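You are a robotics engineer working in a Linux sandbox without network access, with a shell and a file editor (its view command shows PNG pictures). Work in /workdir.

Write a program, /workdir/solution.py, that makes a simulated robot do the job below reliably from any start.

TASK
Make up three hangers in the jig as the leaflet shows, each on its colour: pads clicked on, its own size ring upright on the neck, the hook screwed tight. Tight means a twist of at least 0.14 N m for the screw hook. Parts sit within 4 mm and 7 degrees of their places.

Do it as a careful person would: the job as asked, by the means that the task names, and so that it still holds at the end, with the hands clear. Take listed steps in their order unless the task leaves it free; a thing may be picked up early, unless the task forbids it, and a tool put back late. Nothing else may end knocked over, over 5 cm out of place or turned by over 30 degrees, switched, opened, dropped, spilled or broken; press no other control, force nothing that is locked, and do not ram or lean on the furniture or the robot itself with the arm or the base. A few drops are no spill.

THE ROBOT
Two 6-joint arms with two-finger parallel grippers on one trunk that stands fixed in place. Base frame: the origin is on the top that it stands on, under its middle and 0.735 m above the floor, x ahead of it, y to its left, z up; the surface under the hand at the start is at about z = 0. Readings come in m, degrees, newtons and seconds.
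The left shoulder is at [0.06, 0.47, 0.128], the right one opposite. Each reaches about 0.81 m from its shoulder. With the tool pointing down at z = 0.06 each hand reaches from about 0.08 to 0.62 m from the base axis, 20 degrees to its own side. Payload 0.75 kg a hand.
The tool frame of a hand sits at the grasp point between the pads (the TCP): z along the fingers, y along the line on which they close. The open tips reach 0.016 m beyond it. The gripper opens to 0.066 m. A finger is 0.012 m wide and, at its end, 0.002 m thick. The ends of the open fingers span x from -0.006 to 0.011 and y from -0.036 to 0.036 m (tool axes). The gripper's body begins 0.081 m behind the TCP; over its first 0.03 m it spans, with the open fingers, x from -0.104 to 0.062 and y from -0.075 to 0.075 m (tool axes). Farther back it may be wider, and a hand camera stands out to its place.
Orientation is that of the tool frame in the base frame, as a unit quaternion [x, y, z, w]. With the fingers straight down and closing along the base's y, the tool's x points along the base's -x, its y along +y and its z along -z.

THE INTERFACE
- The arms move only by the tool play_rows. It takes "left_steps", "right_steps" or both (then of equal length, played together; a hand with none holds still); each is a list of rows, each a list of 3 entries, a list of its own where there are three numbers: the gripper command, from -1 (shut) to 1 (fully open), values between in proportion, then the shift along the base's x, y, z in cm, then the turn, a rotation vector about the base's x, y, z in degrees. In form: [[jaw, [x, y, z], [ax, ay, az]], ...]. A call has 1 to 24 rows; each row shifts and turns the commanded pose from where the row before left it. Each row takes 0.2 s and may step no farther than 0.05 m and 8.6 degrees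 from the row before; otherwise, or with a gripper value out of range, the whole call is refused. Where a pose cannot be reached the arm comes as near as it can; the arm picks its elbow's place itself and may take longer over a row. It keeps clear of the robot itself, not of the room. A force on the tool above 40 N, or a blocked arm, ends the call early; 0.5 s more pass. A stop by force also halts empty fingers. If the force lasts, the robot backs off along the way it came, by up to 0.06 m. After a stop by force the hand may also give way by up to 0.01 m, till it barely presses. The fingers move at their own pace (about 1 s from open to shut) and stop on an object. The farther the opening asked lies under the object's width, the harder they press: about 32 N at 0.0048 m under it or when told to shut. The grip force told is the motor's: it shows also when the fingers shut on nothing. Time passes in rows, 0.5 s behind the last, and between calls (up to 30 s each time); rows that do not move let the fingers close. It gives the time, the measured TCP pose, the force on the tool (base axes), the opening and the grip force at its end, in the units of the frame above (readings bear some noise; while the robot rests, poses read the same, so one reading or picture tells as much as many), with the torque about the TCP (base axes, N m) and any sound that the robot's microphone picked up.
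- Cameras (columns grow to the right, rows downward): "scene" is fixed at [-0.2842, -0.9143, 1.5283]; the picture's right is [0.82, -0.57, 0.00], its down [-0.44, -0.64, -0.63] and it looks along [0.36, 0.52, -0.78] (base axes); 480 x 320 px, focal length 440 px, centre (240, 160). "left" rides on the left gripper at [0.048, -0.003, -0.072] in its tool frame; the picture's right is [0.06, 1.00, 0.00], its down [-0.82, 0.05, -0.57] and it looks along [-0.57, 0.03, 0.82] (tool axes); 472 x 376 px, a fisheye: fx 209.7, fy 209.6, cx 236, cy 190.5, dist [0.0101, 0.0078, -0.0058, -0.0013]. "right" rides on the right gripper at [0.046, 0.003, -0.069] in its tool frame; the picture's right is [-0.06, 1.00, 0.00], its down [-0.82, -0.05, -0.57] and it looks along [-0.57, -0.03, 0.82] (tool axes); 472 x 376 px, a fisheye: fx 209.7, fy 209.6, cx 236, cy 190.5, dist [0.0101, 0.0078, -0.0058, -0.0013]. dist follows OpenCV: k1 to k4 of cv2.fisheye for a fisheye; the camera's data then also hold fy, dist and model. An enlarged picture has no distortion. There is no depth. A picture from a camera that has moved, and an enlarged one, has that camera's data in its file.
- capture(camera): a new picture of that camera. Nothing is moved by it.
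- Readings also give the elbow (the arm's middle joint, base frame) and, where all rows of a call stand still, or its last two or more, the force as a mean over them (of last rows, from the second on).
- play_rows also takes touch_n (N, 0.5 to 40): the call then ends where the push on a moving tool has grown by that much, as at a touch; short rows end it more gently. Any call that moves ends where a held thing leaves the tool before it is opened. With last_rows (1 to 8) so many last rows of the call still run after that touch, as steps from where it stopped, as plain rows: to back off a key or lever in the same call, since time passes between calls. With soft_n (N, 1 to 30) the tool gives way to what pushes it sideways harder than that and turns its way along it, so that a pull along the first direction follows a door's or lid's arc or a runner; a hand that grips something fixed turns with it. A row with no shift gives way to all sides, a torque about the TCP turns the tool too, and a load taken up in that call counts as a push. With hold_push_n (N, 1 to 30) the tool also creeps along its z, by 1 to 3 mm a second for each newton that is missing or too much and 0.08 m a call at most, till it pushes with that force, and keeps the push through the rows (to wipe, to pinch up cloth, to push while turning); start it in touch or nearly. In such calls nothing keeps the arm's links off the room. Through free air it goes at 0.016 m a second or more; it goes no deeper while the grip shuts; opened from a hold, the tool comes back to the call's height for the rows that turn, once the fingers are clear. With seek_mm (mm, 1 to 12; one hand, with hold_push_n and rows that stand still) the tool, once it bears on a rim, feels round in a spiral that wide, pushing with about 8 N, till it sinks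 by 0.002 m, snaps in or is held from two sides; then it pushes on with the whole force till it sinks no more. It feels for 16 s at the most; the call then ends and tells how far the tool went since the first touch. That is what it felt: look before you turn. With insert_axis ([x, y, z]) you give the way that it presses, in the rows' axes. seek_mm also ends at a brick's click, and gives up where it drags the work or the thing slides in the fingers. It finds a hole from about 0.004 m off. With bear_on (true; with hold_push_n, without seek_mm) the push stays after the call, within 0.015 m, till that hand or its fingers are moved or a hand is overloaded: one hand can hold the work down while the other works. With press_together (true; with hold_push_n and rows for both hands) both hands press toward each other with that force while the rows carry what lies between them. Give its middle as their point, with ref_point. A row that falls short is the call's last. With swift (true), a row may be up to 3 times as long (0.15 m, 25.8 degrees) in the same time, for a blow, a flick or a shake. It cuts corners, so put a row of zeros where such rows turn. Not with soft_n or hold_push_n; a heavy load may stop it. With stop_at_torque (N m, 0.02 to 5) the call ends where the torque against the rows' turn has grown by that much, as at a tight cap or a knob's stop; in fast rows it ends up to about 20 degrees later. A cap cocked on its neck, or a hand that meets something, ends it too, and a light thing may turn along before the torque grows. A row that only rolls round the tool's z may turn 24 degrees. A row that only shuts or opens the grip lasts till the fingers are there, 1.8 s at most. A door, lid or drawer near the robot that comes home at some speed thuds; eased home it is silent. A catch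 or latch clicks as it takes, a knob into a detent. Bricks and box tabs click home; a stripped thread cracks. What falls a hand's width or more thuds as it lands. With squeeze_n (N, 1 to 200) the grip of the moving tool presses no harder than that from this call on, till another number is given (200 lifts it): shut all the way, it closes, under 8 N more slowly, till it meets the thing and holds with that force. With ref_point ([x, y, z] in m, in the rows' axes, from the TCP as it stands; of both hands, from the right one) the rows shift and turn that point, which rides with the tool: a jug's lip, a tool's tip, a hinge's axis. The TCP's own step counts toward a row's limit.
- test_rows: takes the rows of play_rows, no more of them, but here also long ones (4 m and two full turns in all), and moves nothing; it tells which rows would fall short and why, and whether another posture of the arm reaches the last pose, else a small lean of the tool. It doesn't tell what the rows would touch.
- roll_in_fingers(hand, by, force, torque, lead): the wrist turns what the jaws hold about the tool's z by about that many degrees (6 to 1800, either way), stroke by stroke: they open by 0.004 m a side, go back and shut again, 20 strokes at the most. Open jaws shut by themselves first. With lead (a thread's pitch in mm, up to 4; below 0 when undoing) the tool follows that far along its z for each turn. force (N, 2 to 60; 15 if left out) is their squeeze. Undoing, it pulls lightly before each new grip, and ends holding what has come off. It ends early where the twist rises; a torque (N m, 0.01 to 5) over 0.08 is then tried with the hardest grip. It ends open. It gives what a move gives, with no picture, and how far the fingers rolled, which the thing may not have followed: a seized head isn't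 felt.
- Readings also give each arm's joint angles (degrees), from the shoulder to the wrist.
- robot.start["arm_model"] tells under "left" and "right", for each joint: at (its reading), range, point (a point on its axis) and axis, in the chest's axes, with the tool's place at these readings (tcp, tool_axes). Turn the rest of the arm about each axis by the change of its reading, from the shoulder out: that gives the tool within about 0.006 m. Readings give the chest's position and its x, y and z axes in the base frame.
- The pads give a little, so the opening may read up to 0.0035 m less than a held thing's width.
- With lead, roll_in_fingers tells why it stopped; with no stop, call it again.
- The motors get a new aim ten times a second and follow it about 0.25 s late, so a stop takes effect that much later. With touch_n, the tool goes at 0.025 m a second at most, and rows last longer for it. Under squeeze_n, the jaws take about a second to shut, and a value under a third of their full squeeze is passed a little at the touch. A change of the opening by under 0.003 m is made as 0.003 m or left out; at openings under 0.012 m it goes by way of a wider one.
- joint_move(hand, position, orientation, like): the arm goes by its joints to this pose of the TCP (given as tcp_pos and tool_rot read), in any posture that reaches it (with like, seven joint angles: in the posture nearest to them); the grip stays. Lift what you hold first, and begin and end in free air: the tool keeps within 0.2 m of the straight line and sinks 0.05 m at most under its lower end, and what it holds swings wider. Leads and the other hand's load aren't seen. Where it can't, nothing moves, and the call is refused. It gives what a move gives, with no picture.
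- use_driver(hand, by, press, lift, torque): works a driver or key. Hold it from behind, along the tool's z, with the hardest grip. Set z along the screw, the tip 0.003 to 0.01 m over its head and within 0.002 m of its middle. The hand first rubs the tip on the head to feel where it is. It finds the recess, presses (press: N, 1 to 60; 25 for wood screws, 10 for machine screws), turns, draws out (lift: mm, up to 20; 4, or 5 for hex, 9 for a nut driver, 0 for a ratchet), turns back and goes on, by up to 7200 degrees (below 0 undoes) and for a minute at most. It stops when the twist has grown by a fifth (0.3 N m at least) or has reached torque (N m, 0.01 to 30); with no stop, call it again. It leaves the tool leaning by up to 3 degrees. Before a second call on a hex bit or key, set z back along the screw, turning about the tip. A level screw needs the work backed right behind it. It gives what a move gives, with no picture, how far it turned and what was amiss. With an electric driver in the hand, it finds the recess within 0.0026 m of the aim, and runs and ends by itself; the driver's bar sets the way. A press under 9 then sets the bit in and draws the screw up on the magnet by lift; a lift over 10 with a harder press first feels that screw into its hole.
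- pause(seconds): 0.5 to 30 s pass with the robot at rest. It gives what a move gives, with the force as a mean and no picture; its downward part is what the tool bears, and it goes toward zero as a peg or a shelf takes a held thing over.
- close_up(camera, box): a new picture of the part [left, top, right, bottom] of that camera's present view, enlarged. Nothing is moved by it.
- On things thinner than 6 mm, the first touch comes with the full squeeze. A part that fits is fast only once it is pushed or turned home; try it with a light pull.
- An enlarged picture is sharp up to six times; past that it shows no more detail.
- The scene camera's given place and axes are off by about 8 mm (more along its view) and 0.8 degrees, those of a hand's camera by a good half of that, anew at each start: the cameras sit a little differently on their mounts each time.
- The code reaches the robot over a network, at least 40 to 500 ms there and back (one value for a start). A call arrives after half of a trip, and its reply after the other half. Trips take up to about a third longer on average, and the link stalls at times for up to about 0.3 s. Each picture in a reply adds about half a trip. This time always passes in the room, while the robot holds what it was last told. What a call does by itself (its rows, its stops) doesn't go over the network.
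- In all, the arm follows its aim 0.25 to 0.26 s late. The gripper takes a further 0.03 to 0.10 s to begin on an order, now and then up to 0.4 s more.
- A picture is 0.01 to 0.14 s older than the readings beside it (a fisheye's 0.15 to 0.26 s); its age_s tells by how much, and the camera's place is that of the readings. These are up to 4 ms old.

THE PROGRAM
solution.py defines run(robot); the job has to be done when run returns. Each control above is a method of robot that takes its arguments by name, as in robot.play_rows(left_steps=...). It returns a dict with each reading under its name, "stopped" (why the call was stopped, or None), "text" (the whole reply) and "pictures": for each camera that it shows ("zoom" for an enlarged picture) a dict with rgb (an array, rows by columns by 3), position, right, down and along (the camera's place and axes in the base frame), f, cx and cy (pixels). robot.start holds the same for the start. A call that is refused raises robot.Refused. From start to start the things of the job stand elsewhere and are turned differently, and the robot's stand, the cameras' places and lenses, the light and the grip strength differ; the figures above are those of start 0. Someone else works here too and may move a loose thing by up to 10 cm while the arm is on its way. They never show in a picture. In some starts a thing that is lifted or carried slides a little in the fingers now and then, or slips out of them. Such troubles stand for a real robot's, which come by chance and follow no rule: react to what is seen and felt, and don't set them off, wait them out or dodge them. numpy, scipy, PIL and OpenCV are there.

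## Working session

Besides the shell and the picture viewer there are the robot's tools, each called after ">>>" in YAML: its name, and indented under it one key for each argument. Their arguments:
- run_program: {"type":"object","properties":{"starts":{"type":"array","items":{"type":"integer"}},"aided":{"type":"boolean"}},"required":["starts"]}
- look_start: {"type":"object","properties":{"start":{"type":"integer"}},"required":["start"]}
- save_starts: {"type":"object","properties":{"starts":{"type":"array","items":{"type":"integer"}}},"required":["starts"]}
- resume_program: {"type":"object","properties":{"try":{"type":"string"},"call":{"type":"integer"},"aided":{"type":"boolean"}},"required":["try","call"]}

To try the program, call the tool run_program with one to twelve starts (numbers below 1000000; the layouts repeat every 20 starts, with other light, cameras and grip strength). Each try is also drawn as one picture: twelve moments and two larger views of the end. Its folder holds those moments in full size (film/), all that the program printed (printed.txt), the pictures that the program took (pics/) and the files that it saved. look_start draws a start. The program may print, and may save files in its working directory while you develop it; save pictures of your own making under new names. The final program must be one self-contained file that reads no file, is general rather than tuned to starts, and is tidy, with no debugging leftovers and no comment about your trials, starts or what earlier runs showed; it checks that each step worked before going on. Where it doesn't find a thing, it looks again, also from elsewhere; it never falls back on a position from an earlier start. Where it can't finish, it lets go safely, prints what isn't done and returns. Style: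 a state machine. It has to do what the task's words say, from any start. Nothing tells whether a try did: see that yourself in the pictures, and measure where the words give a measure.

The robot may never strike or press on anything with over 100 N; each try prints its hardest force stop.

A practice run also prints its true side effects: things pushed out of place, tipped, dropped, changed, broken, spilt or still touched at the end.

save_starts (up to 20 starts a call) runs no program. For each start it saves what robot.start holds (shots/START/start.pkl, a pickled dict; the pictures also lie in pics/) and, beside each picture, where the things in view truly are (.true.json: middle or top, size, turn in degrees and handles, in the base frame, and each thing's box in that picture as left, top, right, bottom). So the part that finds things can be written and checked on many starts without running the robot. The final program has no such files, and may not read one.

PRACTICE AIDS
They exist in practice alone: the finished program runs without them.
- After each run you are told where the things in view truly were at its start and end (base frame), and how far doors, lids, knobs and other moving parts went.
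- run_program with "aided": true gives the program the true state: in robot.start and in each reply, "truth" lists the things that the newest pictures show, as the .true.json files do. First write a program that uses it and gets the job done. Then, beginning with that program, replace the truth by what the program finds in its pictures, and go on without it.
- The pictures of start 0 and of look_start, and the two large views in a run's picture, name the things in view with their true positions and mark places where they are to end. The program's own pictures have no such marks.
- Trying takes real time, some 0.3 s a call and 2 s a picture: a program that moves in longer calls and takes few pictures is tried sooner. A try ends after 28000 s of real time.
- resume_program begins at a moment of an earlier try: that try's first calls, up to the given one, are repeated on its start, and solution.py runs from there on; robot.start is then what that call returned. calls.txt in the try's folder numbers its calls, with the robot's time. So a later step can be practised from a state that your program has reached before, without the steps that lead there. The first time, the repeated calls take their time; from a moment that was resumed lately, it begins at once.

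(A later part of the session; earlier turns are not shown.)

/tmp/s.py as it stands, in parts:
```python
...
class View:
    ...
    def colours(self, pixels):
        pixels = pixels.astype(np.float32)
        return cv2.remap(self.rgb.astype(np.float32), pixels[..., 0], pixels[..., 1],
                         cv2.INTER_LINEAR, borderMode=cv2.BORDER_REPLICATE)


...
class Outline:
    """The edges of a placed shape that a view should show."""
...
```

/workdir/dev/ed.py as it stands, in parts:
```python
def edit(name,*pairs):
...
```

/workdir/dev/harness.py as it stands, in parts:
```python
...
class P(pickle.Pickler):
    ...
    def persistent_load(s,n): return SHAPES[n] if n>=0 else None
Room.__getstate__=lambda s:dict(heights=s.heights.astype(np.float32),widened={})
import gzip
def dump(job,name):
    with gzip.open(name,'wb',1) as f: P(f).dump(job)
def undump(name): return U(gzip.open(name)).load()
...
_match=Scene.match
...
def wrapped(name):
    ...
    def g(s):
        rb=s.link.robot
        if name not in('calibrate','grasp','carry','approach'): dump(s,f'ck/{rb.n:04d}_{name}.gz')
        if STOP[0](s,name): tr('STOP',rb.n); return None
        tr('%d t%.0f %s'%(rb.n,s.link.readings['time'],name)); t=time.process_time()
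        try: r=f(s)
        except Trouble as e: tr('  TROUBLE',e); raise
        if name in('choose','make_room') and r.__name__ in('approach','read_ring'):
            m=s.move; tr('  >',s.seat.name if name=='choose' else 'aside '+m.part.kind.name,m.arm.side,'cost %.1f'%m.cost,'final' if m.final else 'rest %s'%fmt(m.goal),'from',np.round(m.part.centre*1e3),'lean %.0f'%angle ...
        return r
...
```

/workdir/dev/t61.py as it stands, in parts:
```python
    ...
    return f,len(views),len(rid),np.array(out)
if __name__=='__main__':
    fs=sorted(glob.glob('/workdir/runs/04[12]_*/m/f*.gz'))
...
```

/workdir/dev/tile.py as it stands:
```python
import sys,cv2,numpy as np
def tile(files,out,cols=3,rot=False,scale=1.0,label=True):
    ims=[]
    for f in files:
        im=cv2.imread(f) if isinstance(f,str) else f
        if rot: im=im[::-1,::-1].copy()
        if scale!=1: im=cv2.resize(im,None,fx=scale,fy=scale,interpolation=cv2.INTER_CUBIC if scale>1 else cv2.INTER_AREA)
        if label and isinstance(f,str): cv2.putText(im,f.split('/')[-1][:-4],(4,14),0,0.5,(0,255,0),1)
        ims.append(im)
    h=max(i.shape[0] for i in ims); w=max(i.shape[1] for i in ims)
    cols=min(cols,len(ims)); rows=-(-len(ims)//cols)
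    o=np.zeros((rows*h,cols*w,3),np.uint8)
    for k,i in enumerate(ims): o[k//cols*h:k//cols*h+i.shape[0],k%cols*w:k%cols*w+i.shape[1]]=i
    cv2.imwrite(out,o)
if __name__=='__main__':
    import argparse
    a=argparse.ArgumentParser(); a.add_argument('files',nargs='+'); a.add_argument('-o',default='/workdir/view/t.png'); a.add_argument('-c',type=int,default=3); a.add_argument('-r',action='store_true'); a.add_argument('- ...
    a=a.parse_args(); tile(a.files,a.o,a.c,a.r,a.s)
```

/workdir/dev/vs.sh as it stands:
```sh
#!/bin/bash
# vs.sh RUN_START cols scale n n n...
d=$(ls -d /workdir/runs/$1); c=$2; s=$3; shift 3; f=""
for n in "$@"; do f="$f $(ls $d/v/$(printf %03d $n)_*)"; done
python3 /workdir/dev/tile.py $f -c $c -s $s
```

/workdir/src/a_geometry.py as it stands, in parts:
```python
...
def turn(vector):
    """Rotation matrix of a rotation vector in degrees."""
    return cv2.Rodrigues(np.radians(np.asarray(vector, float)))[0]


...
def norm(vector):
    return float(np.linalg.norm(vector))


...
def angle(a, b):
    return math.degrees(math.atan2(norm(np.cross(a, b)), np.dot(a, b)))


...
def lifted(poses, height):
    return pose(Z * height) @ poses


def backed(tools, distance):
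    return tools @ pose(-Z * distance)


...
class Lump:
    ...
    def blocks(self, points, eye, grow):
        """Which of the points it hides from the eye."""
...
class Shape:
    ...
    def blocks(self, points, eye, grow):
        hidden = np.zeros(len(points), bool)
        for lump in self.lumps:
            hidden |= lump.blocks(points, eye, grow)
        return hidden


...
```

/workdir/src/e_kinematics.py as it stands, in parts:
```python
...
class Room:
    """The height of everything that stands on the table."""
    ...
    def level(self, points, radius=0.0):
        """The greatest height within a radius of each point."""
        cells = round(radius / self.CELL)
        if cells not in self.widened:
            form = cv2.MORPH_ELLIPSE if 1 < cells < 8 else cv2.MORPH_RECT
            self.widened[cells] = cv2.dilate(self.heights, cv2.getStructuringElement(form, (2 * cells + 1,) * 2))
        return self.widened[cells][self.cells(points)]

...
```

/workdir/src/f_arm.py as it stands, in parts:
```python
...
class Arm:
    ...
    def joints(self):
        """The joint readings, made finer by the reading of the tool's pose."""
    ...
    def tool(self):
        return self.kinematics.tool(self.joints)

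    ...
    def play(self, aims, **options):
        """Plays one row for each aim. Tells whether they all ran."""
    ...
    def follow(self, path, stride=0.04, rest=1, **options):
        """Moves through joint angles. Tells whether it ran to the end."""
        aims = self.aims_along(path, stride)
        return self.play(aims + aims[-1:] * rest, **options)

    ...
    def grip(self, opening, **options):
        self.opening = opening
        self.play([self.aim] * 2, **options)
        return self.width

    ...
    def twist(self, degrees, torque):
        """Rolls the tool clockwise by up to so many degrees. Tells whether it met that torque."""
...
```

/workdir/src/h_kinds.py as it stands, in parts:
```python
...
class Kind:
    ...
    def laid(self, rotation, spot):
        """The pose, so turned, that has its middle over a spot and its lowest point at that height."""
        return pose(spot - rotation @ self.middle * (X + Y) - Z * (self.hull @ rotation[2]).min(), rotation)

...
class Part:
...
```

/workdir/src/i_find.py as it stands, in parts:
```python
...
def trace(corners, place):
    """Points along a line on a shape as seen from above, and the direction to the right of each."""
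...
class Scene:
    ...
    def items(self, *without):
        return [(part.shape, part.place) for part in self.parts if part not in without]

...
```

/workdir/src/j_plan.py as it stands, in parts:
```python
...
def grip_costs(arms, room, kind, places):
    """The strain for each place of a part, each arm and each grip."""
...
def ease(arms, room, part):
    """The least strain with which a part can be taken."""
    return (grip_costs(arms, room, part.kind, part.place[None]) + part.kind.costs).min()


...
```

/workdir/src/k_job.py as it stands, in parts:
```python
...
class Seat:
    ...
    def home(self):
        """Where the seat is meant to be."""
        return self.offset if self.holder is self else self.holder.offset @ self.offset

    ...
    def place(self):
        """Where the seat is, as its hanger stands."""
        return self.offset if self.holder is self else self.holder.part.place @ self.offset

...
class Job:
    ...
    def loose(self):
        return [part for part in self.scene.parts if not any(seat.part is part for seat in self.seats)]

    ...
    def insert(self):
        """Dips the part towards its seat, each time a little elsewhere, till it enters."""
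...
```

```bash
cd /workdir/dev; cat ed.py; python3 - <<'E'
from ed import edit
edit('f_arm',('''    def twist(self, degrees, torque):
        """Rolls the tool clockwise by up to so many degrees. Tells whether it met that torque."""''',
'''    def twist(self, degrees, torque, advance):
        """Rolls the tool clockwise by up to so many degrees, and moves it on along its axis as it does.

        Tells whether it met that torque.
        """'''),
('''                rolls = np.linspace(0, left, math.ceil(left / 20) + 1)[1:, None]
                self.play(list(self.aim + JOINT[5] * rolls), stop_at_torque=0.15)
''','''                shares = np.linspace(0, 1, math.ceil(left / 8) + 1)[1:, None]
                change = self.kinematics.joints(backed(self.tool, -advance * left / 180)) - self.joints
                change[5] = left
                self.play(list(self.aim + change * shares), stop_at_torque=0.15)
'''))
edit('k_job',('arm.twist(min(188, JOINT_HIGH[5] - before), TWIST)','arm.twist(min(188, JOINT_HIGH[5] - before), TWIST, 7 * MM)'))
edit('j_plan',('top - along * 6 * MM','top - along * 8 * MM'))
E
cat > /workdir/dev/sp.sh <<'E'
#!/bin/bash
grep "spy\|twist" /workdir/runs/$1/trace.txt | sed 's/[a-z]* hanger/H/; s/screw hook/K/; s/      spy //; s/  */ /g' | grep -B1 twist | grep -v "^--" | sed 's/\[[^]]*,[^]]*\] \[[^]]*,[^]]*\]//' | paste - - | cut -c1-170
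E
chmod +x /workdir/dev/sp.sh
```

```text
def edit(name,*pairs):
    p='/workdir/src/'+name+'.py'; s=open(p).read()
    for pair in pairs:
        if len(pair)==2:
            a,b=pair; assert s.count(a)==1,(name,s.count(a),a[:70]); s=s.replace(a,b)
        else:
            a,z,b=pair; assert s.count(a)==1,(name,s.count(a),a[:70]); i=s.index(a); j=s.index(z,i+1); s=s[:i]+b+s[j:]
    open(p,'w').write(s)
```

>>> resume_program:
  try: "042_start67"
  call: 678
  aided: true

```text
start 67: the program ran to its end; ended at 1217 s after 175 calls; force stops 0; side effects: none; picture: runs/044_start67/film.png
truly, at the start (base frame, m): yellow hanger middle [0.37, 0.267, 0.055], turned 0.0 degrees; yellow size ring middle [0.401, -0.389, 0.019], turned -132.0 degrees; red hanger middle [0.382, 0.401, 0.051], turned 166.0 degrees; red size ring middle [0.206, -0.256, 0.019], turned 67.0 degrees; blue hanger middle [0.37, 0.205, 0.055], turned 0.0 degrees; blue size ring middle [0.427, -0.339, 0.019], turned -108.0 degrees; screw hook middle [0.549, -0.367, 0.012], turned -68.0 degrees; shoulder pad middle [0.212, -0.331, 0.022], turned -5.0 degrees; shoulder pad middle [0.269, -0.292, 0.022], turned -89.0 degrees; screw hook middle [0.314, -0.205, 0.018], turned 131.0 degrees; shoulder pad middle [0.216, -0.143, 0.022], turned -22.0 degrees; shoulder pad middle [0.536, -0.439, 0.017], turned 117.0 degrees; screw hook middle [0.454, -0.191, 0.018], turned -88.0 degrees; shoulder pad middle [0.24, -0.44, 0.017], turned -152.0 degrees; shoulder pad middle [0.414, -0.252, 0.022], turned 159.0 degrees; hanger jig middle [0.37, -0.01, 0.027], turned -90.0 degrees
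truly, at the end (base frame, m): yellow hanger middle [0.291, -0.009, 0.075], turned -90.0 degrees; yellow size ring middle [0.29, -0.009, 0.111], turned -8.0 degrees; red hanger middle [0.371, -0.01, 0.075], turned -90.0 degrees; red size ring middle [0.371, -0.009, 0.111], turned -142.0 degrees; blue hanger middle [0.455, -0.007, 0.082], turned 88.0 degrees; blue size ring middle [0.455, -0.009, 0.117], turned -160.0 degrees; screw hook middle [0.455, -0.011, 0.157], turned 87.0 degrees; shoulder pad middle [0.371, -0.124, 0.059], turned -90.0 degrees; shoulder pad middle [0.451, -0.12, 0.06], turned 88.0 degrees; screw hook middle [0.314, -0.205, 0.018], turned 131.0 degrees; shoulder pad middle [0.371, 0.104, 0.059], turned -90.0 degrees; shoulder pad middle [0.291, 0.105, 0.059], turned -90.0 degrees; screw hook middle [0.454, -0.19, 0.018], turned -88.0 degrees; shoulder pad middle [0.291, -0.123, 0.059], turned -91.0 degrees; shoulder pad middle [0.459, 0.108, 0.071], turned -92.0 degrees; hanger jig middle [0.371, -0.01, 0.027], turned -90.0 degrees
```

```bash
cd /workdir; dev/sp.sh 044_start67; tail -3 runs/044_start67/trace.txt
```

```text
686 [ 78.8 -2.6 202.7] q6 143  w5.1 H [454. -1. 82.] y88.0 t3 | K [452. -5. 162.] y-89.0 t3	 twist -44>143 False 0.0051
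693 [ 80.9 -3. 202.9] q6 146  w4.6 H [455. -1. 86.] y88.0 t4 | K [454. -7. 165.] y89.0 t4	 twist -42>146 False 0.0046
700 [ 80.3 -3. 202. ] q6 147  w5.1 H [455. -1. 85.] y88.0 t4 | K [454. -7. 164.] y-93.0 t4	 twist -40>147 False 0.0051
707 [ 79.4 -2.8 203.8] q6 150  w4.9 H [455. 0. 88.] y88.0 t5 | K [453. -7. 166.] y85.0 t5	 twist -38>150 False 0.0049
714 [ 79.7 -4.3 201.8] q6 152  w5.1 H [455. -5. 84.] y88.0 t4 | K [454. -10. 163.] y-99.0 t4	 twist -36>152 False 0.0051
721 [ 80.1 -3.6 203. ] q6 154  w4.6 H [455. 0. 88.] y87.0 t5 | K [454. -7. 165.] y80.0 t5	 twist -34>154 False 0.0046
728 [ 79.9 -3.1 200.2] q6 156  w5.1 H [455. -2. 85.] y88.0 t4 | K [454. -7. 162.] y-102.0 t4	 twist -31>156 False 0.0051
735 [ 79.8 -2.7 199.5] q6 158  w5.1 H [455. -2. 83.] y88.0 t4 | K [454. -7. 160.] y77.0 t4	 twist -29>158 False 0.0051
742 [ 80. -3.2 199.7] q6 160  w4.6 H [455. -2. 86.] y88.0 t5 | K [454. -8. 162.] y-106.0 t5	 twist -28>160 False 0.0046
749 [ 80.6 -3.5 196. ] q6 161  w4.6 H [455. -4. 82.] y88.0 t3 | K [454. -8. 158.] y72.0 t3	 twist -26>161 False 0.0046
756 [ 78.2 -2.5 197.5] q6 163  w4.9 H [452. -2. 82.] y89.0 t3 | K [452. -6. 157.] y-109.0 t3	 twist -24>163 False 0.0049
767 [ 80.9 -6.4 196.3] q6 153  w6.2 H [455. -7. 82.] y88.0 t3 | K [454. -11. 157.] y86.0 t3	 twist -23>153 True 0.0062
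STOP 774
Not done: hook of the yellow hanger, hook of the red hanger, hook of the blue hanger
END t1216 calls 774 cpu 2 troubles 1
```

```bash
cd /workdir; sed 's/[a-z]* hanger/H/; s/screw hook/K/; s/      spy //; s/  */ /g' runs/044_start67/trace.txt | sed -n 4,16p | cut -c1-170; grep -n "def backed" -A4 src/a_geometry.py; diff src/f_arm.py runs/042_start67/src/f_arm.py | head -30
```

```text
683 [ 77.5 -3.1 227.5] q6 -45 [7.7, 8.7, 3.2] [-0.09, 0.12, 0.01] w25.1 H [450. -10. 75.] y90.0 t0 | K [450. -10. 156.] y88.0 t0
684 [ 77.2 -3. 201.9] q6 -44 [7.3, 10.0, 2.2] [-0.11, 0.08, 0.01] w25.1 H [450. -10. 75.] y90.0 t0 | K [450. -10. 156.] y88.0 t0
685 [ 76.3 -2.6 202.3] q6 -44 [5.4, 6.0, 0.3] [-0.11, 0.05, -0.05] w5.1 H [451. -10. 75.] y90.0 t0 | K [451. -10. 156.] y89.0 t0
686 [ 78.8 -2.6 202.7] q6 143 [0.3, -0.1, -1.3] [0.0, -0.08, 0.04] w5.1 H [454. -1. 82.] y88.0 t3 | K [452. -5. 162.] y-89.0 t3
 twist -44>143 False 0.0051
687 [ 78. -2.5 202.9] q6 144 [-1.7, -3.0, -1.1] [-0.07, -0.01, 0.03] w25.1 H [455. -2. 82.] y88.0 t3 | K [455. -6. 162.] y-89.0 t3
688 [ 77.3 -3.6 222.5] q6 144 [-3.4, -5.7, -3.3] [0.11, -0.14, 0.0] w25.1 H [455. -2. 82.] y88.0 t3 | K [455. -6. 162.] y-89.0 t3
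690 [ 80.3 -4.3 227.6] q6 -42 [-2.2, -2.9, -0.8] [0.03, 0.05, 0.0] w25.1 H [455. -2. 82.] y88.0 t3 | K [455. -6. 162.] y-89.0 t3
691 [ 79.5 -2.5 204.6] q6 -42 [6.2, 7.1, 1.6] [-0.13, 0.13, -0.01] w25.1 H [455. -2. 82.] y88.0 t3 | K [455. -6. 162.] y-89.0 t3
692 [ 79.4 -2.5 204.9] q6 -42 [6.0, 6.2, 1.1] [-0.09, 0.07, -0.01] w4.1 H [455. -1. 82.] y88.0 t3 | K [453. -6. 162.] y-89.0 t3
693 [ 80.9 -3. 202.9] q6 146 [1.8, 2.1, -0.3] [-0.18, 0.04, 0.01] w4.6 H [455. -1. 86.] y88.0 t4 | K [454. -7. 165.] y89.0 t4
 twist -42>146 False 0.0046
694 [ 81. -3.1 203. ] q6 146 [1.0, -0.2, 0.0] [-0.04, 0.1, 0.0] w24.6 H [455. -1. 82.] y88.0 t3 | K [455. -5. 162.] y89.0 t3
102:def backed(tools, distance):
103-    return tools @ pose(-Z * distance)
104-
105-
106-# ---------------------------------------------------------------------------------------------
229,233c229,230
<     def twist(self, degrees, torque, advance):
<         """Rolls the tool clockwise by up to so many degrees, and moves it on along its axis as it does.
< 
<         Tells whether it met that torque.
<         """
---
>     def twist(self, degrees, torque):
>         """Rolls the tool clockwise by up to so many degrees. Tells whether it met that torque."""
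245,248c242,243
<                 shares = np.linspace(0, 1, math.ceil(left / 8) + 1)[1:, None]
<                 change = self.kinematics.joints(backed(self.tool, -advance * left / 180)) - self.joints
<                 change[5] = left
<                 self.play(list(self.aim + change * shares), stop_at_torque=0.15)
---
>                 rolls = np.linspace(0, left, math.ceil(left / 20) + 1)[1:, None]
>                 self.play(list(self.aim + JOINT[5] * rolls), stop_at_torque=0.15)
```

```bash
cd /workdir/dev; python3 - <<'E'
from ed import edit
edit('f_arm',('''                shares = np.linspace(0, 1, math.ceil(left / 8) + 1)[1:, None]
''','''                slowly = "torque"''','''                goal = self.kinematics.joints(backed(self.tool, -advance * left / 180))
                goal[5] = self.joints[5] + left
                self.follow([self.joints + (goal - self.joints) / 8, goal], rest=0, stop_at_torque=0.15)
'''))
E
```

```text
(no output)
```

>>> resume_program:
  try: "042_start67"
  call: 678
  aided: true

```text
start 67: the program ran to its end; ended at 1208 s after 171 calls; force stops 0; side effects: none; picture: runs/045_start67/film.png
truly, at the start (base frame, m): yellow hanger middle [0.37, 0.267, 0.055], turned 0.0 degrees; yellow size ring middle [0.401, -0.389, 0.019], turned -132.0 degrees; red hanger middle [0.382, 0.401, 0.051], turned 166.0 degrees; red size ring middle [0.206, -0.256, 0.019], turned 67.0 degrees; blue hanger middle [0.37, 0.205, 0.055], turned 0.0 degrees; blue size ring middle [0.427, -0.339, 0.019], turned -108.0 degrees; screw hook middle [0.549, -0.367, 0.012], turned -68.0 degrees; shoulder pad middle [0.212, -0.331, 0.022], turned -5.0 degrees; shoulder pad middle [0.269, -0.292, 0.022], turned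 -89.0 degrees; screw hook middle [0.314, -0.205, 0.018], turned 131.0 degrees; shoulder pad middle [0.216, -0.143, 0.022], turned -22.0 degrees; shoulder pad middle [0.536, -0.439, 0.017], turned 117.0 degrees; screw hook middle [0.454, -0.191, 0.018], turned -88.0 degrees; shoulder pad middle [0.24, -0.44, 0.017], turned -152.0 degrees; shoulder pad middle [0.414, -0.252, 0.022], turned 159.0 degrees; hanger jig middle [0.37, -0.01, 0.027], turned -90.0 degrees
truly, at the end (base frame, m): yellow hanger middle [0.291, -0.009, 0.075], turned -90.0 degrees; yellow size ring middle [0.29, -0.008, 0.111], turned -8.0 degrees; red hanger middle [0.371, -0.01, 0.075], turned -90.0 degrees; red size ring middle [0.371, -0.009, 0.111], turned -141.0 degrees; blue hanger middle [0.451, -0.009, 0.075], turned 90.0 degrees; blue size ring middle [0.45, -0.009, 0.111], turned -159.0 degrees; screw hook middle [0.451, -0.009, 0.15], turned 88.0 degrees; shoulder pad middle [0.371, -0.124, 0.059], turned -90.0 degrees; shoulder pad middle [0.451, -0.123, 0.059], turned 90.0 degrees; screw hook middle [0.314, -0.205, 0.018], turned 131.0 degrees; shoulder pad middle [0.371, 0.104, 0.059], turned -90.0 degrees; shoulder pad middle [0.291, 0.105, 0.059], turned -90.0 degrees; screw hook middle [0.454, -0.19, 0.018], turned -88.0 degrees; shoulder pad middle [0.291, -0.123, 0.059], turned -91.0 degrees; shoulder pad middle [0.451, 0.105, 0.059], turned -90.0 degrees; hanger jig middle [0.371, -0.01, 0.027], turned -90.0 degrees
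```

```bash
cd /workdir; dev/sp.sh 045_start67; tail -1 runs/045_start67/trace.txt
```

```text
686 [ 82.9 0.3 195.7] q6 143  w5.1 H [452. -8. 78.] y90.0 t2 | K [454. -7. 158.] y-90.0 t2	 twist -44>143 False 0.0051
693 [ 82.8 -1.2 197.3] q6 146  w5.4 H [452. -9. 77.] y90.0 t2 | K [455. -8. 157.] y86.0 t2	 twist -42>146 False 0.0054
700 [ 83.5 -0.6 198.4] q6 148  w5.4 H [452. -8. 79.] y90.0 t3 | K [456. -6. 158.] y-95.0 t3	 twist -39>148 False 0.0054
707 [ 81.9 -0.6 194.4] q6 151  w5.4 H [452. -8. 77.] y90.0 t2 | K [454. -7. 156.] y83.0 t2	 twist -37>151 False 0.0054
714 [ 84.2 0. 194.1] q6 153  w5.1 H [453. -8. 77.] y90.0 t3 | K [456. -7. 156.] y-100.0 t3	 twist -34>153 False 0.0051
721 [ 80.2 -1.2 192.3] q6 156  w4.9 H [452. -9. 76.] y90.0 t1 | K [453. -8. 154.] y77.0 t1	 twist -32>156 False 0.0049
728 [ 83.4 -2.2 194.3] q6 158  w5.4 H [453. -9. 76.] y90.0 t2 | K [456. -8. 153.] y-106.0 t2	 twist -30>158 False 0.0054
735 [ 81.8 -0.6 193.4] q6 160  w5.1 H [452. -8. 78.] y90.0 t2 | K [455. -7. 154.] y74.0 t2	 twist -27>160 False 0.0051
742 [ 85.1 -0.4 194.3] q6 162  w4.9 H [453. -8. 79.] y90.0 t4 | K [457. -6. 155.] y-108.0 t4	 twist -26>162 False 0.0049
749 [ 85.8 -0.1 192.5] q6 164  w5.1 H [453. -8. 78.] y90.0 t3 | K [458. -7. 153.] y70.0 t3	 twist -24>164 False 0.0051
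756 [ 81.4 -0.2 188.6] q6 166  w4.6 H [452. -9. 76.] y90.0 t1 | K [454. -8. 151.] y-113.0 t1	 twist -21>166 False 0.0046
765 [ 85.4 -5.1 193. ] q6 145  w3.5 H [453. -8. 78.] y90.0 t3 | K [457. -7. 153.] y88.0 t3	 twist -20>145 True 0.0035
END t1208 calls 772 cpu 2 troubles 1
```

```bash
cd /workdir; for f in runs/0[123]*/trace.txt runs/04[0-2]*/trace.txt; do awk -v r=$(echo $f | cut -d/ -f2) '/^[0-9]+ t[0-9]+ /{st=$3} /^  >/{w=$2" "$3} / v[0-9]+ (pad|hook|ring|hanger) /{fit=$2" "$3" "$4} /left the tool/{if(st!="screw" && st!="press") print r,$2,st,w,"|",fit,"|",$3,$4,$5,$6,$7,$8}' $f; done | cut -c1-120; ls runs/0[123]*/trace.txt runs/04[0-2]*/trace.txt | wc -l; grep -n "BODY_POINTS =" -B6 -A4 src/e_kinematics.py
```

```text
032_start9 507 insert a pad | pad ok 0.71/73 | stopped in row 3 (right hand):
036_start42 151 grasp red hanger | hanger ok 0.95/129 | stopped in row 4 (left hand):
042_start60 1240 insert hook of | hook ok 0.70/214 | stopped in row 7 (right hand):
042_start61 901 grasp hook of | hook ok 0.54/274 | stopped in row 3 (right hand):
042_start66 637 carry hook of | hook NO 0.27/158 | stopped (right hand): the held thing
042_start67 646 grasp hook of | hook ok 0.61/306 | stopped in row 4 (right hand):
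042_start71 323 carry right pad | pad ok 0.76/87 | heard: thud stopped in row 17
042_start71 1200 carry hook of | hook ok 0.66/254 | stopped in row 7 (right hand):
40
146-        rows += [(x, y, z) for x in np.linspace(low, high, math.ceil((high - low) / 9) + 1)
147-                 for y in np.linspace(inner, outer, math.ceil((outer - inner) / 9) + 1)]
148-    return np.array(rows) * MM
149-
150-
151-FINGER_POINTS = finger_points()
152:BODY_POINTS = np.vstack([crate((-23, -75, -108), (23, 75, -81), 16), crate((-34, -30, -135), (34, 30, -85), 20),
153-                         crate((-104, -23, -135), (-50, 23, -84), 18), crate((42, -10, -88), (62, 10, -66), 22)])
154-
155-
156-class Room:
```

```bash
cd /workdir; cat > dev/t64.py <<'E'
import sys; sys.path.insert(0,'/workdir/dev')
from harness import *
for f in sorted(glob.glob('/workdir/runs/04[12]_*/ck/*_recover.gz'),key=lambda f:f):
    j=undump(f); m=j.move
    if not m or m.part.kind is not HOOK_KIND or j.held is None and abs(j.arm.width)>.01: continue
    tip=put(m.grip,TIP); tool=m.origin@m.grip
    print(f[14:35],'w %.1f'%(m.width*1e3),'tip in hook',np.round(tip*1e3,1),'along',np.round(m.grip[:3,2],2),'closing',np.round(m.grip[:3,1],2),'flange',np.round(put(m.origin,Z*1.5*MM)*1e3),'axis z %.2f'%m.origin[2,2],'x z %.2f'%m.origin[2,0],'lean %.0f'%angle(tool[:3,2],-Z),'now w %.1f'%(j.arm.width*1e3))
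E
python3 dev/t64.py; for r in 61:574 61:896 67:641 66:630; do s=${r%:*}; n=${r#*:}; awk -v n=$n '$1>=n && $1<=n+6' runs/042_start$s/slides.txt | cut -d' ' -f1-10; sed -n "$((n+3)),$((n+5))p" runs/042_start$s/calls.txt | cut -c1-100; done; grep -B8 -A3 "^1198 \|^1212 " runs/042_start71/trace.txt runs/042_start60/trace.txt | grep -v "^--" | sed 's/.*trace.txt.//' | cut -c1-140
```

```text
042_start60/ck/1175_r w 4.2 tip in hook [-18.1  -1.2  60.7] along [ 0.1 -1.   0.1] closing [-0.9  0.   0.5] flange [ 174. -388.   15.] axis z -0.16 x z -0.22 lean 8 now w 0.0
042_start60/ck/1240_r w 20.0 tip in hook [-0.8 -2.3 -0.2] along [-0.3 -0.8 -0.6] closing [-0.9  0.3 -0. ] flange [ 180. -388.   10.] axis z -0.12 x z -0.04 lean 47 now w 12.0
042_start61/ck/0578_r w 20.0 tip in hook [ 0.4 -2.4 -0.2] along [ 0.1 -0.8 -0.6] closing [1.  0.2 0. ] flange [-174. -134.   16.] axis z -0.06 x z 0.03 lean 40 now w 2.4
042_start61/ck/0901_r w 20.0 tip in hook [ 0.  -3.   1.8] along [ 0.  -1.   0.1] closing [-1. -0. -0.] flange [-176. -128.   13.] axis z 0.04 x z 0.21 lean 14 now w 12.2
042_start66/ck/0640_r w 20.0 tip in hook [ 0.4 -2.4 -0.2] along [ 0.1 -0.8 -0.6] closing [1.  0.2 0. ] flange [  91. -439.   10.] axis z 0.09 x z 0.06 lean 32 now w 13.0
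042_start67/ck/0646_r w 20.0 tip in hook [ 0.  -2.5 -0.2] along [ 0.  -0.8 -0.6] closing [1. 0. 0.] flange [ 205. -346.   10.] axis z 0.06 x z -0.03 lean 32 now w 13.0
042_start71/ck/1200_r w 20.0 tip in hook [ 0.4 -2.1 -0.6] along [ 0.1 -0.7 -0.7] closing [-1.  -0.2 -0. ] flange [-109. -399.   21.] axis z -0.11 x z -0.03 lean 52 now w 12.7
575 right grasp 3 -5.59 12.29 -20.65 2.49 0.61 0.04
576 right grasp 3 -4.55 6.8 -9.25 2.21 0.33 0.54
577 918.2 s play_rows
578 919.5 s play_rows
579 921.1 s play_rows
897 right grasp 3 10.05 -5.07 -28.45 -1.13 -0.5 0.8
898 right grasp 3 3.98 -0.12 -12.44 -0.06 0.2 1.29
901 right grasp 9 0.0 0.0 35.0 0.23 -1.28 -4.86
899 1573.0 s play_rows
900 1574.3 s play_rows
901 1576.2 s play_rows
642 right grasp 3 12.08 6.65 -23.1 -0.04 -0.01 0.39
643 right grasp 3 5.76 2.64 -10.6 0.65 -0.8 -0.59
646 right grasp 9 0.0 0.0 35.0 0.58 -0.77 0.01
644 890.8 s play_rows
645 891.9 s play_rows
646 894.3 s play_rows
631 right grasp 3 -9.86 -12.51 -23.62 -0.06 0.97 -0.96
632 right grasp 3 -5.11 -4.81 -9.16 0.33 1.87 0.57
635 right grasp 9 0.0 0.0 35.0 0.99 0.15 -0.21
633 944.1 s play_rows
634 945.3 s play_rows
635 947.0 s play_rows
    v223 follow True [-0.  -0.1 31. ] lean 0.0 0.82
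    v224 hook ok 0.51/298 at [  0.   -0.7 143.7] tilt 1 moved 0.8/3
1184 t1850 choose
  > hook of the yellow hanger right cost 7.0 final from [-102. -378.   18.] lean 53 cpu 0
1184 t1850 approach
    v225 hook ok 0.66/305 at [-100.8 -377.7   18.4] tilt 96 moved 0.8/2
1192 t1865 grasp
    v226 hook ok 0.66/254 at [ -98.6 -376.1   54.6] tilt 96 moved 0.8/2
1198 t1874 carry
    ! 1200 stopped in row 7 (right hand): the held thing left the tool; the commanded pose is now the measured one
  TROUBLE the arm was stopped on its way
carry: the arm was stopped on its way
1196 t1959 choose
  > hook of the yellow hanger right cost 7.8 final from [ 173. -411.    9.] lean 46 cpu 0
1196 t1959 approach
    v224 hook ok 0.53/274 at [ 173.4 -409.6    7.5] tilt 97 moved 1.4/1
1202 t1970 grasp
    v225 hook ok 0.50/210 at [ 175.  -407.9   41.4] tilt 97 moved 1.4/4
    v226 hook ok 0.61/211 at [ 175.4 -406.8   41. ] tilt 97 moved 1.5/1
1208 t1978 carry
1212 t1988 insert
    v227 hook ok 0.71/209 at [-81.3   1.  174.6] tilt 1 moved 1.8/5
    v228 follow True [-79.5   1.3  31. ] lean 0.5 0.76
    peck [ 1.8  0.6 11.7] [1.4, -0.8, 8.3] 0.018
```

```bash
cd /workdir; cat > dev/t65.py <<'E'
import sys; sys.path.insert(0,'/workdir/dev')
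from harness import *
import multiprocessing as mp
def one(a):
    run,kn,nh,seed=a
    j=undump(f'/workdir/runs/042_start{run}/ck/end.gz'); rng=np.random.default_rng(seed)
    kind=KINDS[kn]; sc=j.scene; sc.parts=[]
    for s in j.seats:
        if KINDS.index(s.kind)<kn or s.kind is HOOK_KIND and kn==3 and s.home[0,3]>.1-.08*nh+.01-.08*0 -0.06: sc.parts.append(Part(s.kind,s.colour,s.home))
    room=sc.room()
    while 1:
        spot=np.array([rng.uniform(-105,105),rng.uniform(-150,150),PLATE_TOP])*MM
        pl=kind.laid(turn(Z*rng.uniform(0,360))@kind.rests[rng.integers(2)][:3,:3],spot)
        pts=put(pl,kind.points)
        inside=any(p.shape.blocks(put(inv(p.place),pts),put(inv(p.place),pts.mean(0)),0).any() for p in sc.parts)
        if not inside and (sc.ground.level(pts)<pts[:,2]+.001).all(): break
    p=Part(kind,next(iter(kind.shapes)),pl)
    out=[np.isfinite(ease(j.arms,room,p))]
    if not out[0]:
        for xs in ((-80,),(0,),(80,),(-80,0),(0,80),(-80,0,80)):
            r=Room([(q.shape,q.place) for q in sc.parts if min(abs(q.place[0,3]*1e3-x) for x in xs)>5],sc.ground)
            if np.isfinite(ease(j.arms,r,p)): out.append(xs); break
    return a,np.round(spot[:2]*1e3),out,sum(q.kind is HOOK_KIND for q in sc.parts)
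if __name__=='__main__':
    from collections import Counter
    with mp.Pool(2) as P:
        for kn,nh in ((1,0),(2,0),(3,-1),(3,0),(3,1)):
            r=P.map(one,[((62,63,66)[s%3],kn,nh,s) for s in range(60)])
            print(KINDS[kn].name,'hooks on',r[0][3],Counter(0 if o[0] else len(o[1]) if len(o)>1 else 9 for _,_,o,_ in r))
E
export OMP_NUM_THREADS=1 OPENBLAS_NUM_THREADS=1; time python3 dev/t65.py; sed -n 138,148p src/e_kinematics.py
```

```text
pad hooks on 0 Counter({1: 46, 0: 14})
ring hooks on 0 Counter({1: 36, 0: 24})
hook hooks on 0 Counter({0: 39, 1: 21})
hook hooks on 1 Counter({0: 36, 1: 24})
hook hooks on 2 Counter({0: 30, 1: 30})

def finger_points():
    """Points on the finger that lies towards +y, from its inner face at the tip."""
    sections = np.array([(16, -1.5, 8.5, 0, 1.6), (-30, -18, 17.5, 4.6, 22), (-55, -29, 34, 6, 30),
                         (-81, -24, 22, 6, 30)])
    rows = []
    for z in (16, 12, 8, 3, -2, -8, -14, -21, -29, -37, -46, -55, -66):
        low, high, inner, outer = (np.interp(-z, -sections[:, 0], sections[:, n]) for n in range(1, 5))
        rows += [(x, y, z) for x in np.linspace(low, high, math.ceil((high - low) / 9) + 1)
                 for y in np.linspace(inner, outer, math.ceil((outer - inner) / 9) + 1)]
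    return np.array(rows) * MM
real	0m11.209s
user	0m19.727s
sys	0m1.213s
```

```bash
cd /workdir; cat > dev/t66.py <<'E'
import sys; sys.path.insert(0,'/workdir/dev')
from harness import *
import harness, multiprocessing as mp
def one(f):
    view,part,places,a,others,caller=undump(f)
    if part.kind is not PAD_KIND or caller not in('examine','approach'): return None
    sc=Scene.__new__(Scene); sc.parts=others; sc.ground=G
    fit=harness._match(sc,view,part,places,*a)
    px=fit.outlines[0].pixels
    if len(px)<10: return None
    mid=px.mean(0); rgb=view.colours(mid+(px-mid)*np.array([.4,.8])[:,None,None]).reshape(-1,3)
    warm=(rgb[:,0]-rgb[:,2])/(rgb.sum(1)+30)
    return f[14:],caller,fit.score,fit.count,np.round(put(fit.place,part.kind.middle)*1e3),np.median(warm),np.median(rgb.sum(1))/3,angle(fit.place[:3,2],Z)
G=undump('/workdir/runs/042_start62/ck/end.gz').scene.ground
if __name__=='__main__':
    fs=sorted(glob.glob('/workdir/runs/04[012]_*/m/[0-9]*.gz'))
    with mp.Pool(2) as p: r=[x for x in p.map(one,fs,8) if x]
    pickle.dump(r,open('dev/padcol.pkl','wb'))
    g=[x for x in r if x[2]>.56]
    print(len(r),len(g),np.round(np.percentile([x[5] for x in g],[0,5,50,80,90]),3).tolist())
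    for x in sorted(g,key=lambda x:-x[5])[:16]: print(x[0],x[1],'%.2f'%x[2],x[3],x[4],'warm %.3f lum %.0f tilt %.0f'%x[5:])
    print(sorted(round(x[5],3) for x in r if x[2]<=.56 and x[4][2]>38))
E
export OMP_NUM_THREADS=1 OPENBLAS_NUM_THREADS=1; time python3 dev/t66.py | sed 's/np.float32//g; s/[()]//g'
```

```text
222 171 [0.015, 0.036, 0.061, 0.08, 0.112]
042_start71/m/007.gz examine 0.65 107 [-37. 146.  47.] warm 0.140 lum 126 tilt 80
042_start71/m/141.gz examine 0.69 124 [-40. 143.  53.] warm 0.137 lum 125 tilt 93
042_start71/m/148.gz examine 0.68 100 [-39. 142.  54.] warm 0.136 lum 134 tilt 92
042_start71/m/145.gz examine 0.68 104 [-41. 142.  54.] warm 0.136 lum 124 tilt 92
042_start71/m/160.gz examine 0.70 125 [-41. 142.  53.] warm 0.136 lum 132 tilt 92
042_start71/m/139.gz examine 0.69 106 [-40. 143.  53.] warm 0.135 lum 120 tilt 92
042_start71/m/165.gz examine 0.70 109 [-40. 143.  54.] warm 0.135 lum 129 tilt 92
042_start71/m/154.gz examine 0.69 102 [-40. 142.  53.] warm 0.134 lum 131 tilt 92
042_start71/m/170.gz examine 0.69 109 [-41. 143.  58.] warm 0.133 lum 130 tilt 92
042_start62/m/065.gz approach 0.89 122 [-173. -254.   16.] warm 0.128 lum 150 tilt 28
042_start71/m/142.gz examine 0.69 107 [-40. 143.  51.] warm 0.128 lum 131 tilt 92
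042_start71/m/151.gz examine 0.70 109 [-39. 143.  51.] warm 0.127 lum 147 tilt 92
042_start71/m/158.gz examine 0.71 109 [-39. 143.  50.] warm 0.127 lum 141 tilt 93
042_start71/m/156.gz examine 0.69 110 [-39. 142.  51.] warm 0.127 lum 137 tilt 92
042_start62/m/027.gz approach 1.00 80 [152.  -1.  21.] warm 0.123 lum 185 tilt 0
042_start62/m/009.gz examine 0.97 94 [-173. -144.   19.] warm 0.117 lum 179 tilt 24
[0.114, 0.115, 0.117, 0.118, 0.118, 0.119, 0.119, 0.12, 0.12, 0.12, 0.123, 0.125, 0.126, 0.13, 0.132, 0.132, 0.135, 0.138, 0.14, 0.149, 0.157, 0.158, 0.204, 0.222, 0.226]
real	0m11.964s
user	0m19.761s
sys	0m0.290s
```

```bash
cd /workdir; cat > dev/t66.py <<'E'
import sys; sys.path.insert(0,'/workdir/dev')
from harness import *
import harness, multiprocessing as mp
def one(f):
    view,part,places,a,others,caller=undump(f)
    if part.kind not in (PAD_KIND,RING_KIND) or caller not in('examine',): return None
    sc=Scene.__new__(Scene); sc.parts=others; sc.ground=G
    fit=harness._match(sc,view,part,places,*a)
    if not fit.good: return None
    t=time.time()
    px=fit.outlines[0].pixels
    scale=view.focal[0]/norm(part.centre-view.frame[:3,3])
    known=np.vstack([[(-99,-99)]]+[Outline(view,s,p,pitch=2).pixels for s,p in [(BENCH,np.eye(4)),*sc.items()]])
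    fresh=cKDTree(known).query(px)[0]>2.5*MM*scale
    return f[14:],part.kind.name,fit.score,fit.count,np.round(put(fit.place,part.kind.middle)*1e3),fresh.mean(),np.mean(fit.misses[fresh]<1.5),time.time()-t
G=undump('/workdir/runs/042_start62/ck/end.gz').scene.ground
if __name__=='__main__':
    fs=sorted(glob.glob('/workdir/runs/0[34]*/m/[0-9]*.gz'))
    with mp.Pool(2) as p: r=[x for x in p.map(one,fs,8) if x]
    print(len(r))
    for x in sorted(r,key=lambda x:x[6])[:24]: print(x[0],x[1],'%.2f'%x[2],x[3],x[4],'fresh %.2f share %.2f t %.2f'%x[5:])
E
export OMP_NUM_THREADS=1 OPENBLAS_NUM_THREADS=1; time python3 dev/t66.py 2>&1 | tail -26
```

```text
  ret = ret.dtype.type(ret / rcount)
335
032_start9/m/017.gz pad 0.60 151 [-118. -444.   10.] fresh 1.00 share 0.60 t 0.01
033_start22/m/010.gz pad 0.69 97 [152.  -1.  21.] fresh 0.98 share 0.68 t 0.01
033_start21/m/009.gz pad 0.70 105 [ 153. -151.   21.] fresh 0.97 share 0.69 t 0.01
032_start0/m/010.gz pad 0.73 84 [-146. -207.   21.] fresh 0.94 share 0.71 t 0.01
033_start23/m/006.gz pad 0.79 80 [-164. -207.   21.] fresh 0.99 share 0.78 t 0.01
032_start9/m/006.gz pad 0.80 103 [ -77. -248.   21.] fresh 1.00 share 0.80 t 0.01
032_start0/m/064.gz pad 0.80 92 [-273. -152.   10.] fresh 1.00 share 0.80 t 0.01
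033_start22/m/019.gz pad 0.82 99 [-154. -375.   21.] fresh 0.94 share 0.81 t 0.01
032_start13/m/013.gz pad 0.83 114 [-177. -297.   17.] fresh 0.90 share 0.83 t 0.01
033_start25/m/010.gz pad 0.83 63 [  -7. -282.   21.] fresh 1.00 share 0.83 t 0.01
033_start25/m/005.gz pad 0.85 102 [-178. -244.   16.] fresh 0.84 share 0.83 t 0.01
033_start23/m/013.gz pad 0.84 96 [-119. -343.   21.] fresh 1.00 share 0.84 t 0.01
033_start22/m/008.gz pad 0.84 103 [ -71. -199.   21.] fresh 1.00 share 0.84 t 0.01
032_start0/m/015.gz ring 0.85 68 [  -8. -431.   13.] fresh 1.00 share 0.85 t 0.01
033_start22/m/009.gz pad 0.88 104 [-174. -144.   18.] fresh 0.86 share 0.85 t 0.01
033_start21/m/004.gz ring 0.87 215 [-151. -104.   18.] fresh 0.83 share 0.86 t 0.00
032_start13/m/006.gz ring 0.89 207 [-154.  -73.   18.] fresh 0.85 share 0.87 t 0.00
033_start22/m/020.gz pad 0.87 101 [ -61. -387.   21.] fresh 1.00 share 0.87 t 0.01
032_start13/m/016.gz pad 0.88 112 [ 125. -432.   17.] fresh 0.91 share 0.87 t 0.01
033_start23/m/010.gz pad 0.88 92 [  20. -388.   21.] fresh 0.98 share 0.88 t 0.01
032_start13/m/008.gz pad 0.88 104 [ -75. -269.   21.] fresh 1.00 share 0.88 t 0.01
033_start25/m/004.gz ring 0.89 146 [ -19. -198.   18.] fresh 1.00 share 0.89 t 0.01
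032_start0/m/017.gz pad 0.90 108 [ 176. -272.   17.] fresh 0.94 share 0.89 t 0.01
033_start21/m/016.gz pad 0.89 94 [ -19. -418.   21.] fresh 0.99 share 0.89 t 0.01
real	0m37.386s
user	1m5.743s
sys	0m1.324s
```

```bash
cd /workdir; sed -i 's/np.mean(fit.misses\[fresh\]<1.5)/(fit.misses[fresh]<1.5).sum()\/(fresh.sum()+1)/' dev/t66.py; export OMP_NUM_THREADS=1 OPENBLAS_NUM_THREADS=1; python3 dev/t66.py 2>&1 | head -22
```

```text
335
033_start22/m/084.gz pad 0.94 85 [ -71. -199.   21.] fresh 0.00 share 0.00 t 0.01
033_start22/m/085.gz pad 0.95 85 [ -71. -199.   21.] fresh 0.00 share 0.00 t 0.01
033_start22/m/091.gz pad 0.93 94 [ -72. -199.   21.] fresh 0.00 share 0.00 t 0.01
033_start22/m/096.gz pad 0.86 74 [-154. -376.   21.] fresh 0.00 share 0.00 t 0.01
033_start22/m/098.gz pad 0.87 71 [-154. -376.   21.] fresh 0.00 share 0.00 t 0.01
033_start22/m/099.gz pad 0.97 68 [ -71. -199.   21.] fresh 0.00 share 0.00 t 0.02
033_start22/m/100.gz pad 0.87 76 [ -71. -199.   21.] fresh 0.00 share 0.00 t 0.01
033_start22/m/101.gz pad 0.91 77 [ -70. -199.   21.] fresh 0.00 share 0.00 t 0.01
042_start71/m/007.gz pad 0.65 107 [-37. 146.  47.] fresh 0.24 share 0.00 t 0.01
042_start71/m/139.gz pad 0.69 106 [-40. 143.  53.] fresh 0.25 share 0.00 t 0.01
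042_start71/m/142.gz pad 0.69 107 [-40. 143.  51.] fresh 0.25 share 0.00 t 0.01
042_start71/m/145.gz pad 0.68 104 [-41. 142.  54.] fresh 0.24 share 0.00 t 0.01
042_start71/m/148.gz pad 0.68 100 [-39. 142.  54.] fresh 0.25 share 0.00 t 0.01
042_start71/m/151.gz pad 0.70 109 [-39. 143.  51.] fresh 0.25 share 0.00 t 0.01
042_start71/m/154.gz pad 0.69 102 [-40. 142.  53.] fresh 0.25 share 0.00 t 0.01
042_start71/m/158.gz pad 0.71 109 [-39. 143.  50.] fresh 0.25 share 0.00 t 0.01
042_start71/m/160.gz pad 0.70 125 [-41. 142.  53.] fresh 0.22 share 0.00 t 0.01
042_start71/m/165.gz pad 0.70 109 [-40. 143.  54.] fresh 0.25 share 0.00 t 0.01
042_start71/m/170.gz pad 0.69 109 [-41. 143.  58.] fresh 0.24 share 0.00 t 0.01
042_start71/m/141.gz pad 0.69 124 [-40. 143.  53.] fresh 0.23 share 0.03 t 0.01
042_start71/m/156.gz pad 0.69 110 [-39. 142.  51.] fresh 0.27 share 0.10 t 0.01
```

```bash
cd /workdir; for f in runs/04[12]*/trace.txt; do awk -v r=$(echo $f | cut -d/ -f2) '/^[0-9]+ t[0-9]+ /{ if(st=="grasp"){tot++; if(!ok && n>0) print r,c,"grasp",fits} if(st=="insert" && bad>1) print r,c,"insert",fits; st=$3;c=$1;ok=0;n=0;bad=0;fits=""} / v[0-9]+ (pad|hook|ring|hanger) /{n++; if($3=="ok") ok=1; else bad++; if(length(fits)<110) fits=fits" "$1":"$2":"$4}' $f; done | cut -c1-170; cat runs/04[12]*/trace.txt | grep -c " grasp$"
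```

```text
042_start61 434 grasp  v86:pad:0.34/61 v87:pad:0.41/80
042_start62 299 grasp  v66:pad:0.55/102 v67:pad:0.55/102
042_start63 425 grasp  v84:pad:0.46/74 v85:pad:0.46/74
042_start66 630 grasp  v148:hook:0.07/201 v149:hook:0.27/158
042_start67 342 grasp  v68:pad:0.56/95 v69:pad:0.56/95
042_start67 844 insert  v178:hook:0.34/234 v179:hook:0.35/236 v181:hook:0.31/244 v182:hook:0.38/236 v184:hook:0.18/237 v185:hook:0.27/229
042_start67 1016 insert  v205:hook:0.34/240 v206:hook:0.41/241 v208:hook:0.08/242 v209:hook:0.51/244 v211:hook:0.50/247 v212:hook:0.49/246
042_start68 260 insert  v54:pad:0.30/63 v55:pad:0.59/81 v57:pad:0.53/87 v58:pad:0.90/84 v60:pad:0.92/83 v62:pad:0.91/82 v64:pad:0.94/79
042_start72 744 insert  v137:hook:0.55/250 v138:hook:0.37/249 v140:hook:0.48/249 v141:hook:0.36/248 v143:hook:0.53/248 v144:hook:0.37/250
196
```

```bash
cd /workdir; cat > dev/t67.py <<'E'
import sys; sys.path.insert(0,'/workdir/dev')
from harness import *
for f in sys.argv[1:]:
    j=undump(glob.glob(f'/workdir/runs/{f}_choose.gz')[0])
    for p in j.loose():
        if p.kind is not HOOK_KIND: continue
        k=p.kind; pts=put(p.place,k.points)
        print(f,'flange',np.round(put(p.place,Z*1.5*MM)*1e3),'loop',np.round(put(p.place,Z*50*MM)*1e3),'z',np.round(p.place[2,:3],2).tolist(),'clear %.1f'%((pts[:,2]-j.scene.ground.level(pts)).min()*1e3))
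        for up in(0,1,2,3):
            c=grip_costs(j.arms,j.scene.room(p),k,lifted(p.place,up*MM)[None])[0]+k.costs
            print('  up',up,[(round(w*1e3),int(np.isfinite(c[:,k.widths==w]).sum()),round(float(c[:,k.widths==w].min()),1)) for w in np.unique(k.widths)])
E
python3 dev/t67.py 042_start60/ck/1153; sed -n '/^1153 t.* choose/,/^1250/p' runs/042_start60/trace.txt | grep -v "make_room\|follow\|peck" | cut -c1-140 | head -42; dev/vs.sh 042_start60 6 0.5 215 216 217 218 219 220 221 222 223 224 225 226
```

```text
042_start60/ck/1153 flange [ 182. -389.    1.] loop [ 168. -435.   -1.] z [0.01, 1.0, -0.05] clear -11.3
  up 0 [(4, 0, inf), (20, 0, inf)]
  up 1 [(4, 0, inf), (20, 0, inf)]
  up 2 [(4, 0, inf), (20, 0, inf)]
  up 3 [(4, 6, 5.3), (20, 0, inf)]
1153 t1887 choose
  TROUBLE there is no way to fetch the hook of the yellow hanger
choose: there is no way to fetch the hook of the yellow hanger
1153 t1887 recover
1154 t1892 survey
    v216 hook ok 0.50/297 at [ 173.9 -410.1    8.1] tilt 95 moved 2.6/9
1164 t1907 choose
1164 t1907 choose
  > hook of the yellow hanger right cost 14.9 rest [-222.  -113.7   13.2] [  0 137 117] from [ 174. -410.    8.] lean 6 cpu 1
1164 t1907 approach
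    v217 hook ok 0.62/169 at [ 170.9 -410.2   11.8] tilt 99 moved 7.8/8
1169 t1916 grasp
    v218 hook NO 0.15/96 at [ 171.1 -410.    44.8] tilt 101 moved 0.2/2
    v219 hook ok 0.52/138 at [ 175.9 -421.1   41.9] tilt 124 moved 17.3/32
1175 t1925 carry
  TROUBLE the grip does not suit the goal
carry: the grip does not suit the goal
1175 t1925 recover
1175 t1925 unload
1175 t1925 carry
1179 t1935 put_down
    v220 hook NO 0.00/130 at [  10.7 -349.7   49.6] tilt 99 moved 0.2/1
    v221 hook NO 0.00/95 at [  11.6 -348.1   54.8] tilt 126 moved 16.7/31
1184 t1942 choose
  > hook of the yellow hanger right cost 9.8 rest [-222.  -113.7   13.2] [  0 137 117] from [  10. -350.   20.] lean 6 cpu 1
1184 t1942 approach
    v222 hook NO 0.00/337 at [  10.4 -348.6   18.1] tilt 97 moved 3.4/4
1189 t1951 survey
    v223 hook ok 0.46/232 at [ 173.1 -410.5    9. ] tilt 95 moved 5.3/14
1196 t1959 choose
1196 t1959 choose
  > hook of the yellow hanger right cost 7.8 final from [ 173. -411.    9.] lean 46 cpu 0
1196 t1959 approach
    v224 hook ok 0.53/274 at [ 173.4 -409.6    7.5] tilt 97 moved 1.4/1
1202 t1970 grasp
    v225 hook ok 0.50/210 at [ 175.  -407.9   41.4] tilt 97 moved 1.4/4
    v226 hook ok 0.61/211 at [ 175.4 -406.8   41. ] tilt 97 moved 1.5/1
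1208 t1978 carry
1212 t1988 insert
    v227 hook ok 0.71/209 at [-81.3   1.  174.6] tilt 1 moved 1.8/5
    v229 hook ok 0.60/211 at [-77.8  -0.3 174.9] tilt 1 moved 0.7/1
    v231 hook ok 0.61/210 at [-77.8  -1.4 176.4] tilt 1 moved 0.4/1
```

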